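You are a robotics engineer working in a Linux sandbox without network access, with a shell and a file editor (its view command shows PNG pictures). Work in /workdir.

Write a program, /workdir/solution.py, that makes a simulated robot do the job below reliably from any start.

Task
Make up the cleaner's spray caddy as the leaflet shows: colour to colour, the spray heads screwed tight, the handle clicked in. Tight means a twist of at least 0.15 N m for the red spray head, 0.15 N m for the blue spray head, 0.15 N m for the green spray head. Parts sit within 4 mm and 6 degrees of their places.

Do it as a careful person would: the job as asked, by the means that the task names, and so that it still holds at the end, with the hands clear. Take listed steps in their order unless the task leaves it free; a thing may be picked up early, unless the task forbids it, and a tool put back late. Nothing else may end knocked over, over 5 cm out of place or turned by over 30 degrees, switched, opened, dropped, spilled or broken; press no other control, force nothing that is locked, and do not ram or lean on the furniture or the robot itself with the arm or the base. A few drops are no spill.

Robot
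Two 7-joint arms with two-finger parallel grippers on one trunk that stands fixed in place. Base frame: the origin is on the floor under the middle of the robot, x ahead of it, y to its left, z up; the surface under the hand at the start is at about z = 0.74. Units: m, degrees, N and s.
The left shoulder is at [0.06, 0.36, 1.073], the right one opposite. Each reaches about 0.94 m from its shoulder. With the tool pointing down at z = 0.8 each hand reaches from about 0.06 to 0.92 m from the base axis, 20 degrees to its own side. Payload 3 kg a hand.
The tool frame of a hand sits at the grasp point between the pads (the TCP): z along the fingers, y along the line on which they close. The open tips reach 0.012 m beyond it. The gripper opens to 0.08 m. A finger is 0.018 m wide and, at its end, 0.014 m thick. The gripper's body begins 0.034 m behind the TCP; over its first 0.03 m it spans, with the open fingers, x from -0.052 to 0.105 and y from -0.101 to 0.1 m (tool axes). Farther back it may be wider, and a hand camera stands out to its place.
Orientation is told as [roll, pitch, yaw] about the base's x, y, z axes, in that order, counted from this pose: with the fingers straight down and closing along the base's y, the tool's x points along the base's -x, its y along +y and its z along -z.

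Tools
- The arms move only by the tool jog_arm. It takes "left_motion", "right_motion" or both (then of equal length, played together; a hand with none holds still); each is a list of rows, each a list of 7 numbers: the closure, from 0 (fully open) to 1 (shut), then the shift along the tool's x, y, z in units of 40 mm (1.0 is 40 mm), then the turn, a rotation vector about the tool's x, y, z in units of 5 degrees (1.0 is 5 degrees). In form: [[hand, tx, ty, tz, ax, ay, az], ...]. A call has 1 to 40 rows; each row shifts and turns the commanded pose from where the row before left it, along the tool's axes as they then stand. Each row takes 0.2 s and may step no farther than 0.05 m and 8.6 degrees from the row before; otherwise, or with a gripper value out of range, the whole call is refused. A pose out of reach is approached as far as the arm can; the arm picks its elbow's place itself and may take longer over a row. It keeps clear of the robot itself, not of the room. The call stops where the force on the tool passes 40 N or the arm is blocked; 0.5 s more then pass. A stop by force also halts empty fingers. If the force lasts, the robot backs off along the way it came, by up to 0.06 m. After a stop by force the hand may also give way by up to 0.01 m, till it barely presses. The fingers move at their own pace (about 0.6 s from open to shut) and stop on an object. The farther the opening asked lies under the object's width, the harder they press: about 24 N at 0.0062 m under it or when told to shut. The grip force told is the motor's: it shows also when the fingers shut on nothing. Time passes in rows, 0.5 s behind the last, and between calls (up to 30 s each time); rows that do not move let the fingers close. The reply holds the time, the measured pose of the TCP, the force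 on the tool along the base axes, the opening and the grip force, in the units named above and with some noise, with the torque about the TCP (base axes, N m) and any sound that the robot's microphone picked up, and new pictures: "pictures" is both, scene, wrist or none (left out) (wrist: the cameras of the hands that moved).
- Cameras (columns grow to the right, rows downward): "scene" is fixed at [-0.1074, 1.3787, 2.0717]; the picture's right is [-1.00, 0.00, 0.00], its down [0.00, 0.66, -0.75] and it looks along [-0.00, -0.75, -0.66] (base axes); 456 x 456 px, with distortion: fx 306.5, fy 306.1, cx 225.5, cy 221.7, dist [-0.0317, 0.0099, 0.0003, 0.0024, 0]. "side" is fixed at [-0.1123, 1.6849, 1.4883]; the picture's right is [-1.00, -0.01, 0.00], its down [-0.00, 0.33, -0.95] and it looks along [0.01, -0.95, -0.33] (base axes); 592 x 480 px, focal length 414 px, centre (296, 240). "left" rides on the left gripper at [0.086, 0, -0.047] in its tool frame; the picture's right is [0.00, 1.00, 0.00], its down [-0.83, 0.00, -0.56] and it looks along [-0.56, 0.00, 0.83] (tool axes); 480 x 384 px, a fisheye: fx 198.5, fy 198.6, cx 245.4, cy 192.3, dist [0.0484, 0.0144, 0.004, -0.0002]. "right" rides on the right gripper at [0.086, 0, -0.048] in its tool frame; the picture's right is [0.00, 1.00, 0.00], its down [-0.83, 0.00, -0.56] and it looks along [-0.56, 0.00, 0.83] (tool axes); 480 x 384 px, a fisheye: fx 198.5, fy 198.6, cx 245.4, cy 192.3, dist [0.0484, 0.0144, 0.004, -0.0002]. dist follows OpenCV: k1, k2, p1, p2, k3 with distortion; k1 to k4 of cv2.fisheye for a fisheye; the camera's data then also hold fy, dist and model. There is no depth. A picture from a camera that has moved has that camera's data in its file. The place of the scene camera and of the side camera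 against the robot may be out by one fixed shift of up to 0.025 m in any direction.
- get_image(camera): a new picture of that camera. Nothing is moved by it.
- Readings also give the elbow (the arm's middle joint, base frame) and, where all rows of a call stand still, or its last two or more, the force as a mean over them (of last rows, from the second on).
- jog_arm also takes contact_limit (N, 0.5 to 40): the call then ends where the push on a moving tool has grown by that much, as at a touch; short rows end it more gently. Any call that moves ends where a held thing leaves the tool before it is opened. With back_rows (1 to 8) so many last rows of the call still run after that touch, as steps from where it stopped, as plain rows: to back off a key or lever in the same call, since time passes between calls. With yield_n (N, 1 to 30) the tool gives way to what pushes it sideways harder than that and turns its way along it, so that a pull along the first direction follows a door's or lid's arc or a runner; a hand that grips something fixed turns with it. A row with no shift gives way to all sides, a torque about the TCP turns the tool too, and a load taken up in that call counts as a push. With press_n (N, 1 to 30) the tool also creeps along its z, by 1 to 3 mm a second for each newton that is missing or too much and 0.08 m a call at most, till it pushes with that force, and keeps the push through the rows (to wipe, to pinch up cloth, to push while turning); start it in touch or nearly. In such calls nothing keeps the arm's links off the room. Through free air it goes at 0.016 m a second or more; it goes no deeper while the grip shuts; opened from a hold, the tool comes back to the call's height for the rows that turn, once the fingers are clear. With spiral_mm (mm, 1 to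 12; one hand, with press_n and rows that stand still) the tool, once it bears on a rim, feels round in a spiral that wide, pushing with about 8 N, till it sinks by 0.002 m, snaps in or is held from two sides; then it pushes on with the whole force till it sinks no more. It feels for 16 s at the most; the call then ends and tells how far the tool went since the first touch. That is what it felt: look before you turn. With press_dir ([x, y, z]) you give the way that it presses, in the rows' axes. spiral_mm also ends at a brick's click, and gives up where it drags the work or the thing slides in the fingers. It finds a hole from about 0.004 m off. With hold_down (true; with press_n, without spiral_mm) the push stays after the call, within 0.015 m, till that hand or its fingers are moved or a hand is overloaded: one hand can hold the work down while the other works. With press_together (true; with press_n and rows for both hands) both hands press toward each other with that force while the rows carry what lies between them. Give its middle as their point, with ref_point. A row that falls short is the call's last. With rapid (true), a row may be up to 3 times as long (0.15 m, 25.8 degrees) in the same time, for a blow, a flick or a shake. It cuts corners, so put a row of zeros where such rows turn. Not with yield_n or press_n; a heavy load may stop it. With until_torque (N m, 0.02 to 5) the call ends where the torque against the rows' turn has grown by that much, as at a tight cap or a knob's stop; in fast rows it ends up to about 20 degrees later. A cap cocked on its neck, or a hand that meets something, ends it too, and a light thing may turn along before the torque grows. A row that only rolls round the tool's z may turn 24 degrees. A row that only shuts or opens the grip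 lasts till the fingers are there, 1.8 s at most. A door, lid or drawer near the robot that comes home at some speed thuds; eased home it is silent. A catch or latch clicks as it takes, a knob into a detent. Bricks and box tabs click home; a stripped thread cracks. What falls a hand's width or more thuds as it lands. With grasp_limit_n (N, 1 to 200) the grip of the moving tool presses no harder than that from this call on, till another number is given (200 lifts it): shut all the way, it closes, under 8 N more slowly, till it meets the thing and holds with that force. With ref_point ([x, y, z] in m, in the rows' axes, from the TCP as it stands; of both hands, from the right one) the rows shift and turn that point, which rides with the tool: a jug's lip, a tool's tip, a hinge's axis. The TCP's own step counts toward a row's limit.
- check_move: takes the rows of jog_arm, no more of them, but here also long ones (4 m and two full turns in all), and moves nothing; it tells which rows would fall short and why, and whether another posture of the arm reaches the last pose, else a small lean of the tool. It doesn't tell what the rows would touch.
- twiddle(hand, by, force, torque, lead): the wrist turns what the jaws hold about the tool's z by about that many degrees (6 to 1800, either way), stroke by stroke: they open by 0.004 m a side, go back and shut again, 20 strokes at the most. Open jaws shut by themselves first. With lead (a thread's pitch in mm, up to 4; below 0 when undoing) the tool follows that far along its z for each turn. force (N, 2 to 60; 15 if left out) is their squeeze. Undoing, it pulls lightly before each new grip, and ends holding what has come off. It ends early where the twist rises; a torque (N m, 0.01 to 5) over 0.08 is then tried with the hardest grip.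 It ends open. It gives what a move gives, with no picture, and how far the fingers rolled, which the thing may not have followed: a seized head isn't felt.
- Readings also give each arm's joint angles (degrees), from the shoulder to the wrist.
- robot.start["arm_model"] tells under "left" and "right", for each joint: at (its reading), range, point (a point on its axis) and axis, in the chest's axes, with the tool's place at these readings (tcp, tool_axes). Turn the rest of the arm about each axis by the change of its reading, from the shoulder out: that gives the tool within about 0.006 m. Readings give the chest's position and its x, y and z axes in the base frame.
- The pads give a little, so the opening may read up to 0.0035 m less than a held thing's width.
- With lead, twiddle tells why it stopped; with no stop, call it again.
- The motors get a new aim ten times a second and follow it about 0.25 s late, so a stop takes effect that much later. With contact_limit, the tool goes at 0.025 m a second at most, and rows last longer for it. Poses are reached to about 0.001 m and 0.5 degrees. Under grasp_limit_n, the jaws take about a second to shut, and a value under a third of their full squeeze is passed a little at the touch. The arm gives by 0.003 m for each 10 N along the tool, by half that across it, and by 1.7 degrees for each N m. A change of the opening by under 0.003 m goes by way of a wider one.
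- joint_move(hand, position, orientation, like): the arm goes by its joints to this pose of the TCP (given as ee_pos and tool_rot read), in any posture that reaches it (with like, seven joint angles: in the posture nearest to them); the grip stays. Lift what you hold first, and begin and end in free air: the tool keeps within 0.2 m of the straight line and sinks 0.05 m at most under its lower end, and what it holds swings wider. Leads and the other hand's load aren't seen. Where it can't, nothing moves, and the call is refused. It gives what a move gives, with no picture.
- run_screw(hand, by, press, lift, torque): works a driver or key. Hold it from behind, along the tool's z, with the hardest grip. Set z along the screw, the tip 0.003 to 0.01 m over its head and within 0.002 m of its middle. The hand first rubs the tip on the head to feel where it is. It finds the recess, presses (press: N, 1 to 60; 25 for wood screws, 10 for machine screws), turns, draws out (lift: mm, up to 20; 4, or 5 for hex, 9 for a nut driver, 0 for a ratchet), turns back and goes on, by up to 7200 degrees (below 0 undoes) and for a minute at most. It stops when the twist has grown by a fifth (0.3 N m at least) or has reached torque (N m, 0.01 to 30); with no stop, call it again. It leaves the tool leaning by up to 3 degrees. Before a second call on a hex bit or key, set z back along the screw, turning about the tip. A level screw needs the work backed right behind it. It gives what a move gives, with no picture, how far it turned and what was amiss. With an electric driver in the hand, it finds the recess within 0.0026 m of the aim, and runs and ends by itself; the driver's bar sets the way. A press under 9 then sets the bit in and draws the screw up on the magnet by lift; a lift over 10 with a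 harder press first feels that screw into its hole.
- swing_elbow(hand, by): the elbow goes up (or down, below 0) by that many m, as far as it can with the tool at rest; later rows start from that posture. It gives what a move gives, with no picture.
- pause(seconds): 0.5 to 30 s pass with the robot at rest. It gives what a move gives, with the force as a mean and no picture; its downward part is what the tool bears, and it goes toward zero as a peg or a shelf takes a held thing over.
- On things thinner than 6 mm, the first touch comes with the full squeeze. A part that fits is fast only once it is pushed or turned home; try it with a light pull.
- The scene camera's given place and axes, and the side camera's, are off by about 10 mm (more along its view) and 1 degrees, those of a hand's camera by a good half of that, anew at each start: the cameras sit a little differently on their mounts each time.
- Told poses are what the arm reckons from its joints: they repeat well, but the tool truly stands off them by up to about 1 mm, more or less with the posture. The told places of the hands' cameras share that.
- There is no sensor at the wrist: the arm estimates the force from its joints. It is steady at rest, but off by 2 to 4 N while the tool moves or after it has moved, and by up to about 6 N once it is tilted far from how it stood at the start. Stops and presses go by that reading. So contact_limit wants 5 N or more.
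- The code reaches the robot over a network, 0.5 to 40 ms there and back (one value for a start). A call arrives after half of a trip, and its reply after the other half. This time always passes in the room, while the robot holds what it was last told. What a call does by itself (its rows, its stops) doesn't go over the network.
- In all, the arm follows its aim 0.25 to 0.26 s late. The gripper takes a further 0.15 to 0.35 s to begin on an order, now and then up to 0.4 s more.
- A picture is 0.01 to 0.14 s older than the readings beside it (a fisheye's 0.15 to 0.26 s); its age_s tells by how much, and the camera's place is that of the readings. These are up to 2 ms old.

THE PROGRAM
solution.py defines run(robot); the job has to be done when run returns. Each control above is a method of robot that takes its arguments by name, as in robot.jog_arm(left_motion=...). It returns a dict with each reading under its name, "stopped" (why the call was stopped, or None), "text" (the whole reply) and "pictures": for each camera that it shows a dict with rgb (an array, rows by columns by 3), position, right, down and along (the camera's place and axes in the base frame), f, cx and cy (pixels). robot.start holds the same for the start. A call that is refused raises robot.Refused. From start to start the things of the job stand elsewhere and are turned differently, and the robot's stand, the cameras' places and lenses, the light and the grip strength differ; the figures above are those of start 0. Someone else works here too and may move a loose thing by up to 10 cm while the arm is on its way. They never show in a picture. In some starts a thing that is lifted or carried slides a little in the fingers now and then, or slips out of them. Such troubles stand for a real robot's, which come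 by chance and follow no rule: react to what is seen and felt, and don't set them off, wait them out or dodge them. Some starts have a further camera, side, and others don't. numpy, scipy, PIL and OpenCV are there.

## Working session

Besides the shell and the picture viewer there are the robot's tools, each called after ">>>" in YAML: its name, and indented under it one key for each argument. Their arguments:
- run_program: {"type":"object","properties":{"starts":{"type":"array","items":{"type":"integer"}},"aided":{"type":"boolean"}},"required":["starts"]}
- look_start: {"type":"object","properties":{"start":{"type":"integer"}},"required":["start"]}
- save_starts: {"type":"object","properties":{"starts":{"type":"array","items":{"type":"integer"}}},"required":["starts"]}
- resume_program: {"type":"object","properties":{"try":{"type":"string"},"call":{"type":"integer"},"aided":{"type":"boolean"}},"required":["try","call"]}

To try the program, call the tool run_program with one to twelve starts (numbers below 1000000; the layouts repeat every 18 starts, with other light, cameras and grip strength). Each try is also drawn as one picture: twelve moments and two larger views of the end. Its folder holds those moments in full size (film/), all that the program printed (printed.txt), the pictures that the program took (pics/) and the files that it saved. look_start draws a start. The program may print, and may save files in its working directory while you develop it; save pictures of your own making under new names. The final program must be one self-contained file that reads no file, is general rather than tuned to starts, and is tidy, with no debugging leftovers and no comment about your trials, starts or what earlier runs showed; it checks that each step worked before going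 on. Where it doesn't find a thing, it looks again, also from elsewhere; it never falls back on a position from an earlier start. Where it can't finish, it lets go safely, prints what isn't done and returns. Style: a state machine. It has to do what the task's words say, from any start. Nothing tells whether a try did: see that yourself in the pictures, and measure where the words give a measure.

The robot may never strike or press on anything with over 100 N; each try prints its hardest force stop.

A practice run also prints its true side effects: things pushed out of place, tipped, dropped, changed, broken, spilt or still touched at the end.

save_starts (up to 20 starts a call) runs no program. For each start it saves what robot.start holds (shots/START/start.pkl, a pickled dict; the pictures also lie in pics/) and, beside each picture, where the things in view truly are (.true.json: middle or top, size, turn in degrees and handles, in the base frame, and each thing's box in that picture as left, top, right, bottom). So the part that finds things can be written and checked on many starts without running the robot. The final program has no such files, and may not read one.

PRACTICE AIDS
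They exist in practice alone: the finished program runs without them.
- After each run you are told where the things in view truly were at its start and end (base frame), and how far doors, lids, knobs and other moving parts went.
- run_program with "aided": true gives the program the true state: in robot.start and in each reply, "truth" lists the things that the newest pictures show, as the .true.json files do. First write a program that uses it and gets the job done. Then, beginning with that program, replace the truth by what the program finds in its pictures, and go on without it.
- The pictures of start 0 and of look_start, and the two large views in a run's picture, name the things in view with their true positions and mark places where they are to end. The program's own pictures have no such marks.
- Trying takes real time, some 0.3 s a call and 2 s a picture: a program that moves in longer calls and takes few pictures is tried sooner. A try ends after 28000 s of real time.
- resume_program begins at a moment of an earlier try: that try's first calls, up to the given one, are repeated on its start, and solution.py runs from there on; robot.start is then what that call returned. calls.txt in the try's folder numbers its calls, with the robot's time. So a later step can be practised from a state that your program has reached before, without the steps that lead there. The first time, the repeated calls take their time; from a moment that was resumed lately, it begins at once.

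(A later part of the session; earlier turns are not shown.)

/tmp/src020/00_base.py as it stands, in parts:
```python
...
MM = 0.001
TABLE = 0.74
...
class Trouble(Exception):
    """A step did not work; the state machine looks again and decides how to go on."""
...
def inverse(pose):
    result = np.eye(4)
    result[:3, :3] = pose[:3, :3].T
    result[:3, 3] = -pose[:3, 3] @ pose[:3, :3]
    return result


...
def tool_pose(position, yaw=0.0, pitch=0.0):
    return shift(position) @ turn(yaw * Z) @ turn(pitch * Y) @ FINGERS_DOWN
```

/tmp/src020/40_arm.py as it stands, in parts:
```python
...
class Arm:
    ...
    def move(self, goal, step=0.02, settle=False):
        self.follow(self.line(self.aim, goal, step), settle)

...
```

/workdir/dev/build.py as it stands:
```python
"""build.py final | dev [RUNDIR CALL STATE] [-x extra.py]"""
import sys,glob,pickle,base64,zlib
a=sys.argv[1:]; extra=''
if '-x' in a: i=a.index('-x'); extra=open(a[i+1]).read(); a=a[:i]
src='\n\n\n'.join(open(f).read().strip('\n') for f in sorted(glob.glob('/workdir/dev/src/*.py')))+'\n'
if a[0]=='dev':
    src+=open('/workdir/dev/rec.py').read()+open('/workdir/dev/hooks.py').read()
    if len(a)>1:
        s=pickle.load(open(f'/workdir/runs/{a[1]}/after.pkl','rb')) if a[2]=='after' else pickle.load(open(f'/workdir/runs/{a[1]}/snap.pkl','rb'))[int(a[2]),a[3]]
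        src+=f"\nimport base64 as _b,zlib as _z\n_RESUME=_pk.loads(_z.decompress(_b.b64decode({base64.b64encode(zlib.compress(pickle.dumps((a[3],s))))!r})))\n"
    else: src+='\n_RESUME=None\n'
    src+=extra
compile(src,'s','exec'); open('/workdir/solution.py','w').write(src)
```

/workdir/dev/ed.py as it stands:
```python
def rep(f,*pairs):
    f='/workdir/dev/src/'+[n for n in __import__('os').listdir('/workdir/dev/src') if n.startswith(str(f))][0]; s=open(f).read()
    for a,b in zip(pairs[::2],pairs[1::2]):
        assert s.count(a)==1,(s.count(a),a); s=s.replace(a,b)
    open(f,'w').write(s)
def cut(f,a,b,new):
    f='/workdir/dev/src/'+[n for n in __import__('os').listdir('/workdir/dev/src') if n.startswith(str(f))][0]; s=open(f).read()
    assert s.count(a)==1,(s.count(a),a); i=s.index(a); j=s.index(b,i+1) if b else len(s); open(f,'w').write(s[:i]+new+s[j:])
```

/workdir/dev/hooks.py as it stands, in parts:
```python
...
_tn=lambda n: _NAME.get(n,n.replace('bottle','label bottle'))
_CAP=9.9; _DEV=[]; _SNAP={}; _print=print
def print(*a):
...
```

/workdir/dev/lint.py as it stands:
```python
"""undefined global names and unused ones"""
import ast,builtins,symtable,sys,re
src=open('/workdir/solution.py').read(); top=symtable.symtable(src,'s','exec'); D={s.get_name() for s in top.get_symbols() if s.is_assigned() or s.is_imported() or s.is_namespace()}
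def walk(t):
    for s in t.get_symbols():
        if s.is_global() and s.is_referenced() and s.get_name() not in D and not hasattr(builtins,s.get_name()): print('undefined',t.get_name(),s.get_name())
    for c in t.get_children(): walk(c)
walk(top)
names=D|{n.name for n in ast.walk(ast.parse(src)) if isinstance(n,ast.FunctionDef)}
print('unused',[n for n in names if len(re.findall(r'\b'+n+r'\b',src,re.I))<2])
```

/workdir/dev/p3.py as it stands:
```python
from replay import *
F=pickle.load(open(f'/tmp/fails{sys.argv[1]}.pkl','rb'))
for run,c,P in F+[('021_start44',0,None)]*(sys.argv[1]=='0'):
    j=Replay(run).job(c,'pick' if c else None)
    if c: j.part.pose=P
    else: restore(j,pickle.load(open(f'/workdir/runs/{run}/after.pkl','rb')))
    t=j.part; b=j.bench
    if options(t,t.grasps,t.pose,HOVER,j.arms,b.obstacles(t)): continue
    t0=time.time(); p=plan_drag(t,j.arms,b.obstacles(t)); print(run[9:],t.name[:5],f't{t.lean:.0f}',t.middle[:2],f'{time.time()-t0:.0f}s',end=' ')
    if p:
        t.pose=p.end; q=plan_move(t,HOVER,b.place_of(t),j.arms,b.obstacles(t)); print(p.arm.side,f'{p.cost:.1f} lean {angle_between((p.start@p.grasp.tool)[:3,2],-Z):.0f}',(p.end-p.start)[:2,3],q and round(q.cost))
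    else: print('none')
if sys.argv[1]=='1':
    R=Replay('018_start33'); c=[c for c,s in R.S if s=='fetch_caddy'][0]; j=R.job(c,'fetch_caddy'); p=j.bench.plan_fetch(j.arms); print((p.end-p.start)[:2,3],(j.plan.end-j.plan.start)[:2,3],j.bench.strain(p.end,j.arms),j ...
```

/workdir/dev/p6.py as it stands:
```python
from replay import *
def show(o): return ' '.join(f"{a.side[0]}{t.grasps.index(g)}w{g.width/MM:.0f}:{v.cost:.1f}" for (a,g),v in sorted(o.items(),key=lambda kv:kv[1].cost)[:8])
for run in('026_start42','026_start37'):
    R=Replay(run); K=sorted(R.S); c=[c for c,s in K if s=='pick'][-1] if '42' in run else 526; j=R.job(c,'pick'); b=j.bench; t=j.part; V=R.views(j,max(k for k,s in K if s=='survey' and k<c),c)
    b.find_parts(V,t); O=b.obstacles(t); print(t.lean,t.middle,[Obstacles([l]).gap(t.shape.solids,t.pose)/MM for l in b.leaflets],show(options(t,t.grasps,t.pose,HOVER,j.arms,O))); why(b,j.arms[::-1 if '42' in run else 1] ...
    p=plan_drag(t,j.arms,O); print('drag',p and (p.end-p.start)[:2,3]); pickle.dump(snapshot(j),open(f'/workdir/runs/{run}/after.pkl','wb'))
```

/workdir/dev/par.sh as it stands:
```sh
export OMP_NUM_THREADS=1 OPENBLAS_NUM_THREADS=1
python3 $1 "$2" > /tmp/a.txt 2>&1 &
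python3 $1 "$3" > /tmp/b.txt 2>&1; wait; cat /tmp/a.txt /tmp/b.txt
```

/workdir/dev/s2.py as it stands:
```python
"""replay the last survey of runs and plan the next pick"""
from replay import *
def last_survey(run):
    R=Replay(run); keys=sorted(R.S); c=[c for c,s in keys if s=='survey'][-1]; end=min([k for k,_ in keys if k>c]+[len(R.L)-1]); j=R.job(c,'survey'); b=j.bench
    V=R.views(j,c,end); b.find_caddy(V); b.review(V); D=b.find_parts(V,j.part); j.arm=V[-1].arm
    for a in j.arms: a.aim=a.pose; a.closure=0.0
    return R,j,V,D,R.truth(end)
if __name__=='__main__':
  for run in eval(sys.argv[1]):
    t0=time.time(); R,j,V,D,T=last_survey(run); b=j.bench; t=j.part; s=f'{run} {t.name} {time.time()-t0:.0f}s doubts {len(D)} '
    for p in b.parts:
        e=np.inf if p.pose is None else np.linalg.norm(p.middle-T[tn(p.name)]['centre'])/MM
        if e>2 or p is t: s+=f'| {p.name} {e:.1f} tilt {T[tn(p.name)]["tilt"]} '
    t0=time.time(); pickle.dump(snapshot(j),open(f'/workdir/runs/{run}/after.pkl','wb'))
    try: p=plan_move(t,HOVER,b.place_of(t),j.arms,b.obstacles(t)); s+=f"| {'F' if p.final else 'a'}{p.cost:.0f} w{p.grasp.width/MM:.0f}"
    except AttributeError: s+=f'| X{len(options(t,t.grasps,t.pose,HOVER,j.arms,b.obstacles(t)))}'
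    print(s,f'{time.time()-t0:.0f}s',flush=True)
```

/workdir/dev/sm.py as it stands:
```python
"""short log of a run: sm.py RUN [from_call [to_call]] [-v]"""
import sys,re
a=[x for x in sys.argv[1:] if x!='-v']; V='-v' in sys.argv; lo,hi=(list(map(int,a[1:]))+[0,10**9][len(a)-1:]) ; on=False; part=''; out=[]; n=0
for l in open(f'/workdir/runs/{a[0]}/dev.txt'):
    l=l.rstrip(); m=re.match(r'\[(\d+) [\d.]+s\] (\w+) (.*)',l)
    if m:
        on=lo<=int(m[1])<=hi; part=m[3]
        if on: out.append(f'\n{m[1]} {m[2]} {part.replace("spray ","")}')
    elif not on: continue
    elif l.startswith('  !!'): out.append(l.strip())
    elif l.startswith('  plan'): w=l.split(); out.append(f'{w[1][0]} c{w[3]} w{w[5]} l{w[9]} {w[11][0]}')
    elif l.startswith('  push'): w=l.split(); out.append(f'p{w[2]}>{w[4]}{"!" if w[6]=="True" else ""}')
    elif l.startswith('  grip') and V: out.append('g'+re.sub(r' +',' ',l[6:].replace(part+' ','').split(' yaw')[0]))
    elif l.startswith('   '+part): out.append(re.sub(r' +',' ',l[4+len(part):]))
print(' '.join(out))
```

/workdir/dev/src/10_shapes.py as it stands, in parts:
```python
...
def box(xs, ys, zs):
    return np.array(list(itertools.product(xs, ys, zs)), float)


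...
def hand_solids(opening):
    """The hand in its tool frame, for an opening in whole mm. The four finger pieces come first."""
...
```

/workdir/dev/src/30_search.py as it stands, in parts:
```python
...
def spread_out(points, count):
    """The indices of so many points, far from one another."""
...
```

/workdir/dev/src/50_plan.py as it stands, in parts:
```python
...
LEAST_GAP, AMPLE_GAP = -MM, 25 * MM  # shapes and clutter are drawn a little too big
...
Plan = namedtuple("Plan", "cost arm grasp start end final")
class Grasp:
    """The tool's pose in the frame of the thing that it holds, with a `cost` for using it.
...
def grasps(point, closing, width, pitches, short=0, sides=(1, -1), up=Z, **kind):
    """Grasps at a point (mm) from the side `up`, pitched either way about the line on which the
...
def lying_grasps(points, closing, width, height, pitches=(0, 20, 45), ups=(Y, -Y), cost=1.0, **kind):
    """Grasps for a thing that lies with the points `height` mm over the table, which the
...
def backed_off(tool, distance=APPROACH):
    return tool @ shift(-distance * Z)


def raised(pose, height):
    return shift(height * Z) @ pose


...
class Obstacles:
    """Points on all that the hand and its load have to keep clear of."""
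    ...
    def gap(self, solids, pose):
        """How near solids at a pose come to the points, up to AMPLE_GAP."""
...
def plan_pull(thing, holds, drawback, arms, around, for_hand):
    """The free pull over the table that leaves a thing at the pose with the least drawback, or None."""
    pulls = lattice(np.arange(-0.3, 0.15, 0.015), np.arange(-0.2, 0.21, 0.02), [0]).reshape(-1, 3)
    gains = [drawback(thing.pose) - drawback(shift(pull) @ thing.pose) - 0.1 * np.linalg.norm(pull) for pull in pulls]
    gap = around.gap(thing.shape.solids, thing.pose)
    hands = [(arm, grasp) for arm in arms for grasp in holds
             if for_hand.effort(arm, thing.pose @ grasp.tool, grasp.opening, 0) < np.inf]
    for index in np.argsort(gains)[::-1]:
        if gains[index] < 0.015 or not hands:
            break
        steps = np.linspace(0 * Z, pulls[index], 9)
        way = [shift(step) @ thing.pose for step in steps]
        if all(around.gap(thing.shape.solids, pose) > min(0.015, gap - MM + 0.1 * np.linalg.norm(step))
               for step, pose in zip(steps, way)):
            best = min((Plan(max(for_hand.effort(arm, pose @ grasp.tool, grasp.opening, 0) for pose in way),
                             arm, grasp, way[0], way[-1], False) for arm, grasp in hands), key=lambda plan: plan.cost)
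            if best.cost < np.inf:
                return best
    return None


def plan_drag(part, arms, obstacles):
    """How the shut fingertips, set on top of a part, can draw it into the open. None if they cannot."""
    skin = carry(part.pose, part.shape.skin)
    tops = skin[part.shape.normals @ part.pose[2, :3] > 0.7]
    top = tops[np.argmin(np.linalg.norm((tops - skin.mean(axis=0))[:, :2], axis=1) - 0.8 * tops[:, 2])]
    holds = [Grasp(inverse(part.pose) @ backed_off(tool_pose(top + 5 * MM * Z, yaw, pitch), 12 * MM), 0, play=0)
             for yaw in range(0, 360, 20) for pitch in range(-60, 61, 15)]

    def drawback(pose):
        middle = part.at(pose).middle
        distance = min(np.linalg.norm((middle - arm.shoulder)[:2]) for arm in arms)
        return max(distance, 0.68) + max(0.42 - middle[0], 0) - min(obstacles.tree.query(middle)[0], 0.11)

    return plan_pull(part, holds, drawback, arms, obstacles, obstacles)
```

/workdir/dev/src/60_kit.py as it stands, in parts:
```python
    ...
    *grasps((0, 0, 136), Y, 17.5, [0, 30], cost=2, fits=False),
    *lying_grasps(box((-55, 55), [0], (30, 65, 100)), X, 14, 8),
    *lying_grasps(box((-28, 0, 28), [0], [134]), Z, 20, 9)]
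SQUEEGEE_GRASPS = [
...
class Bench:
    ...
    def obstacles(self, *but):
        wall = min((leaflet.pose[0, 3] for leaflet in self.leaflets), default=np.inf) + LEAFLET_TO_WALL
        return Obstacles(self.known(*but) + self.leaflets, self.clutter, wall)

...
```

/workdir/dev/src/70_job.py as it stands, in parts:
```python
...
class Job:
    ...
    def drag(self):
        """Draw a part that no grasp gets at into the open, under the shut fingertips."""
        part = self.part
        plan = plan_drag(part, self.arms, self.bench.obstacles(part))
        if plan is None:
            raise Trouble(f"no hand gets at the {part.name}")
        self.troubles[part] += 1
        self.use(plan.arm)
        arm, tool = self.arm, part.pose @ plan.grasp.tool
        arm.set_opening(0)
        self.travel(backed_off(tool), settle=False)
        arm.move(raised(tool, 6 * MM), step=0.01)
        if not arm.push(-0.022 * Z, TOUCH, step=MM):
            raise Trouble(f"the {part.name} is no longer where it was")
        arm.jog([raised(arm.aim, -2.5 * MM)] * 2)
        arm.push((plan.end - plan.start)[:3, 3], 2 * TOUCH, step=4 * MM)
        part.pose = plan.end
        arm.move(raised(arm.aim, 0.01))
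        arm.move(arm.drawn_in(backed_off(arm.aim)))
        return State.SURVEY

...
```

```bash
cd /workdir/dev; python3 - <<'E'
from ed import *
rep(60,"""    *lying_grasps(box((-55, 55), [0], (30, 65, 100)), X, 14, 8),
""","""    *(grasp for x, closing in itertools.product((-55, 55), (X, Y))
      for grasp in grasps((x, 0, 10), closing, 14, [120, 135, 155, 180], cost=1, fits=False)),
    *(grasp for x in (-55, 55) for grasp in grasps((x, 0, 70), Y, 14, [60, 90, 120], cost=2, fits=False)),
    *lying_grasps(box((-55, 55), [0], (30, 65, 100)), X, 14, 8),
""")
cut(50,"    top = tops[np.argmin(","    def drawback(pose):",'''    costs = 30 * (np.linalg.norm((tops - skin.mean(axis=0))[:, :2], axis=1) + tops[:, 2] - TABLE)
    itself, holds = Obstacles([part]), []
    for index in [costs.argmin(), *spread_out(tops, 4)]:
        top = skin[np.linalg.norm((skin - tops[index])[:, :2], axis=1) < 8 * MM]
        point = [*top.mean(axis=0)[:2], top[:, 2].max() + 8 * MM]
        tools = [backed_off(tool_pose(point, yaw, pitch), 12 * MM)
                 for yaw in range(0, 360, 20) for pitch in range(-60, 61, 15)]
        holds += [Grasp(inverse(part.pose) @ tool, 0, costs[index], play=0)
                  for tool in tools if itself.gap(hand_solids(0), tool) > LEAST_GAP]

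''')
rep(50,"""            best = min((Plan(max(for_hand.effort(arm, pose @ grasp.tool, grasp.opening, 0) for pose in way),
                             arm, grasp, way[0], way[-1], False) for arm, grasp in hands), key=lambda plan: plan.cost)
            if best.cost < np.inf:
                return best
""","""            for plan in hands:
                if all(effort(plan.arm, plan.grasp, pose) < plan.cost + 3 for pose in way[::-1]):
                    return plan._replace(end=way[-1])
""","""    hands = [(arm, grasp) for arm in arms for grasp in holds
             if for_hand.effort(arm, thing.pose @ grasp.tool, grasp.opening, 0) < np.inf]
""","""
    def effort(arm, grasp, pose):
        return grasp.cost + for_hand.effort(arm, pose @ grasp.tool, grasp.opening, 0)

    hands = [Plan(effort(*hand, thing.pose), *hand, thing.pose, None, False) for hand in itertools.product(arms, holds)]
    hands = sorted((plan for plan in hands if plan.cost < np.inf), key=lambda plan: plan.cost)[:40]
""")
rep(70,"""        plan = plan_drag(part, self.arms, self.bench.obstacles(part))
        if plan is None:
            raise Trouble(f"no hand gets at the {part.name}")
        self.troubles[part] += 1
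""","""        self.troubles[part] += 1
        plan = plan_drag(part, self.arms, self.bench.obstacles(part))
        if plan is None:
            raise Trouble(f"no hand gets at the {part.name}")
""","arm.move(raised(tool, 6 * MM), step=0.01)","arm.move(raised(tool, 4 * MM), step=0.01)")
E
sed -i 's/b.find_parts(V,t);/restore(j,pickle.load(open(f"\/workdir\/runs\/{run}\/after.pkl","rb")));/; s/; why(b,j.arms.*$//; s/; pickle.dump(snapshot.*$/; q=plan_move(t,HOVER,b.place_of(t),j.arms,O); print(p and (p.start@p.grasp.tool)[:3,3],q and q.cost)/' p6.py; OMP_NUM_THREADS=1 python3 p6.py | cut -c1-150; sh par.sh p3.py 0 1 | cut -c1-100
```

```text
143.27050700049742 [ 0.92 -0.07  0.8 ] [np.float64(-0.9893238071685788)] 
drag [-0.04 -0.02]
[ 0.92 -0.13  0.88] None
179.99999774112726 [0.72 0.1  0.81] [25.0] l77w14:1.4 l88w14:1.4 l49w14:1.4 l60w14:1.4 l78w14:1.7 l89w14:1.7 l48w14:1.7 l59w14:1.7
drag [-0.06 -0.16]
[0.74 0.15 0.9 ] 17.51809717558743
1 red s t97 [0.72 0.44] 3s left 1.8 lean 0 [-0.27 -0.02] 8
16 blue  t97 [ 0.78 -0.03] 2s right 2.4 lean 0 [-0.09  0.12] 13
30 green t180 [0.99 0.36] 1s left 4.6 lean 45 [-0.12 -0.02] 15
32 green t180 [0.9  0.37] 1s left 2.5 lean 30 [-0.06  0.02] 18
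44 red s t97 [0.59 0.06] 3s left 2.3 lean 15 [-0.07 -0.04] 11
15 blue  t97 [0.87 0.27] 2s left 2.9 lean 15 [-0.12  0.02] 12
15 green t180 [0.83 0.15] 2s none
17 green t97 [ 0.81 -0.08] 2s right 2.3 lean 15 [-0.01 -0.02] None
4 blue  t97 [0.91 0.27] 1s left 3.2 lean 30 [-0.1  0.1] 11
9 green t97 [0.69 0.19] 3s left 1.7 lean 0 [ 0.   -0.08] 9
29 green t97 [0.96 0.3 ] 1s left 4.3 lean 30 [-0.09  0.08] 14
33 green t97 [0.86 0.15] 1s left 2.5 lean 15 [-0.3  -0.04] 9
[-0.07  0.02] [-0.07  0.02] -0.019816624686812223 -0.015179301534143597
```

```bash
cd /workdir/dev; for s in 37 38 41 42 43 48 50 51 52; do python3 sm.py 026_start$s | grep PUT_IN | awk -v s=$s '{n=gsub(/ p[0-9]/," p"); if(n>1) printf "%s:%s%s=%d ", s,substr($3,1,3),substr($4,1,1),n}'; done; echo; cat hop.py; python3 sm.py 026_start43 -v | grep "PUT_IN green head" | sed 's/g\[[0-9]*\] \[[^]]*\] \[[^]]*\] //g; s/ tilt [^ ]*//g' | cut -c1-900
```

```text
37:greh=4 37:hanp=20 37:hanp=20 37:hanp=20 37:hanp=20 37:hanp=20 37:hanp=20 37:hanp=20 37:hanp=20 37:hanp=20 38:redh=6 38:greh=3 43:greh=20 48:bluh=2 50:redh=3 50:greh=4 51:redh=3 51:bluh=3 51:greh=2 52:redh=2 
"""hop.py PREFIX: where the pushes of each insertion ended, against the last one, in the tool's level axes"""
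from replay import *
import os
for d in sorted(glob.glob(f'/workdir/runs/{sys.argv[1]}*')):
    run=os.path.basename(d); R=Replay(run); keys=sorted(R.S)
    for c,st in keys:
        if st!='put_in': continue
        s=R.S[c,st]; name,g,grip,_=s['arms'][s['arm']]['load']; side=('left','right')[s['arm']]; end=min([k for k,_ in keys if k>c]+[len(R.L)-1])
        if sys.argv[2] not in name: continue
        T=[FakeArm(side).set(r).pose for n,k,r in R.L[c+1:end+1] if 'contact_limit' in k]
        if len(T)<2: continue
        x=unit(T[-1][:3,0]*(1,1,0)); M=np.c_[x,np.cross(Z,x),Z]
        print(run[9:],c,name[:5],side[0],'back' if grip[0,0]<0 else 'front',f'lean {angle_between(T[-1][:3,2],-Z):.0f}',' '.join('(%.1f %.1f|%.1f)'%tuple((p-T[0])[:3,3]@M/MM) for p in T))
449 PUT_IN green head g [451] [-0.1 0.1 -0.1] [-0. 0. 0.2] err [0.7 0.4 1.1] g [453] [-0. 0. 0.] [0. 0. 0.] err [0.3 0.3 0.5] p40.0>30.2! g [457] [-0. 0. 0.] [0. 0. 0.] err [ 0.7 -0.3 0.7] p13.4>3.7! g [461] [-0. 0. 0.] [0. 0. 0.] err [-0.4 0.4 0.8] p13.4>4.4! g [465] [-0. 0. 0.] [0. 0. 0.] err [ 0.2 -0.5 0.8] p13.4>2.3! g [469] [-0. 0. 0.] [0. 0. 0.] err [ 1.1 -0. 1.1] p14.8>5.4! g [473] [-0. 0. 0.] [0. 0. 0.] err [0.4 0.1 0.7] p13.3>3.6! g [477] [-0. 0. 0.] [0. 0. 0.] err [ 1. -0.4 0.7] p13.3>2.3! g [481] [-0. 0. 0.] [0. 0. 0.] err [ 0.9 -0.7 1.1] p14.7>3.7! g [485] [-0. 0. 0.] [0. 0. 0.] err [ 0.3 -0.4 0.6] p15.2>6.3! g [489] [-0. 0. 0.] [0. 0. 0.] err [-0.1 -0.1 0.6] p13.2>2.5! g [493] [-0. 0. 0.] [0. 0. 0.] err [0.4 0.4 0.6] p15.2>4.2! g [497] [-0. 0. 0.] [0. 0. 0.] err [-0.3 0.2 0.2] p14.8>3.8! g [501] [-0. 0. 0.] [0. 0. 0.] err [0.5 0.6 0.3] p14.9>4.3! g [505] [-0. 0. 0.] [0. 0. 0
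534 PUT_IN green head g [536] [-0.1 0. -0. ] [-0. 0. 0.1] err [ 0.3 -0.1 1. ] g [538] [-0. 0. 0.] [0. 0. 0.] err [-0.1 0. 0.5] p40.0>38.9 err [0.6 1. 0.7] yaw 74.2/74.0 foot 0.871 
```

```bash
cd /workdir/dev; sed -i 's/^_KINDS=.*/_KINDS=[(0,1,2,3,4,5,3,4,5),(10,11)]/' x2.py; sed -i 's/_CAP=9.9/_CAP=7.9/' hooks.py; python3 build.py dev -x x2.py; python3 lint.py; OMP_NUM_THREADS=1 python3 s2.py "['026_start41']"
```

```text
unused ['__getattr__']
Traceback (most recent call last):
  File "/workdir/dev/s2.py", line 10, in <module>
    t0=time.time(); R,j,V,D,T=last_survey(run); b=j.bench; t=j.part; s=f'{run} {t.name} {time.time()-t0:.0f}s doubts {len(D)} '
                              ~~~~~~~~~~~^^^^^
  File "/workdir/dev/s2.py", line 5, in last_survey
    V=R.views(j,c,end); b.find_caddy(V); b.review(V); D=b.find_parts(V,j.part); j.arm=V[-1].arm
                        ~~~~~~~~~~~~^^^
  File "/workdir/dev/src/60_kit.py", line 158, in find_caddy
    score, pose = search(self.caddy, views, [part for part in self.known(self.caddy) if not part.placed])
                  ~~~~~~^^^^^^^^^^^^^^^^^^^^^^^^^^^^^^^^^^^^^^^^^^^^^^^^^^^^^^^^^^^^^^^^^^^^^^^^^^^^^^^^^
  File "/workdir/dev/src/30_search.py", line 213, in search
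    for batch in candidates(thing.shape, views, others, hints):
                 ~~~~~~~~~~^^^^^^^^^^^^^^^^^^^^^^^^^^^^^^^^^^^
  File "/workdir/dev/src/30_search.py", line 196, in candidates
    yield from ([pose] for pose in likeliest(shape.rests[:1], 8))
                                   ~~~~~~~~~^^^^^^^^^^^^^^^^^^^^
  File "/workdir/dev/src/30_search.py", line 192, in likeliest
    rough = [guess for spot in evidence[shape.key].spots(shape, count, highest) for rest in rests
                               ~~~~~~~~~~~~~~~~~~~~~~~~~^^^^^^^^^^^^^^^^^^^^^^^
  File "/workdir/dev/src/30_search.py", line 44, in spots
    yes, no = sum(view.read(maps, view.project(points)) for view, maps in self.maps.items())
    ^^^^^^^
TypeError: cannot unpack non-iterable int object
```

```bash
cd /workdir/dev; sed -i "s/def last_survey(run):/def last_survey(run,k=-1):/; s/if s=='survey'\]\[-1\]/if s=='survey' and c<len(R.L)-9][k]/; s/last_survey(run);/last_survey(run,int((sys.argv+[-1])[2]));/" s2.py; OMP_NUM_THREADS=1 python3 s2.py "['026_start41']" -4
```

```text
026_start41 red spray head 29s doubts 0 | red spray head 0.7 tilt 0 | F2 w24 1s
```

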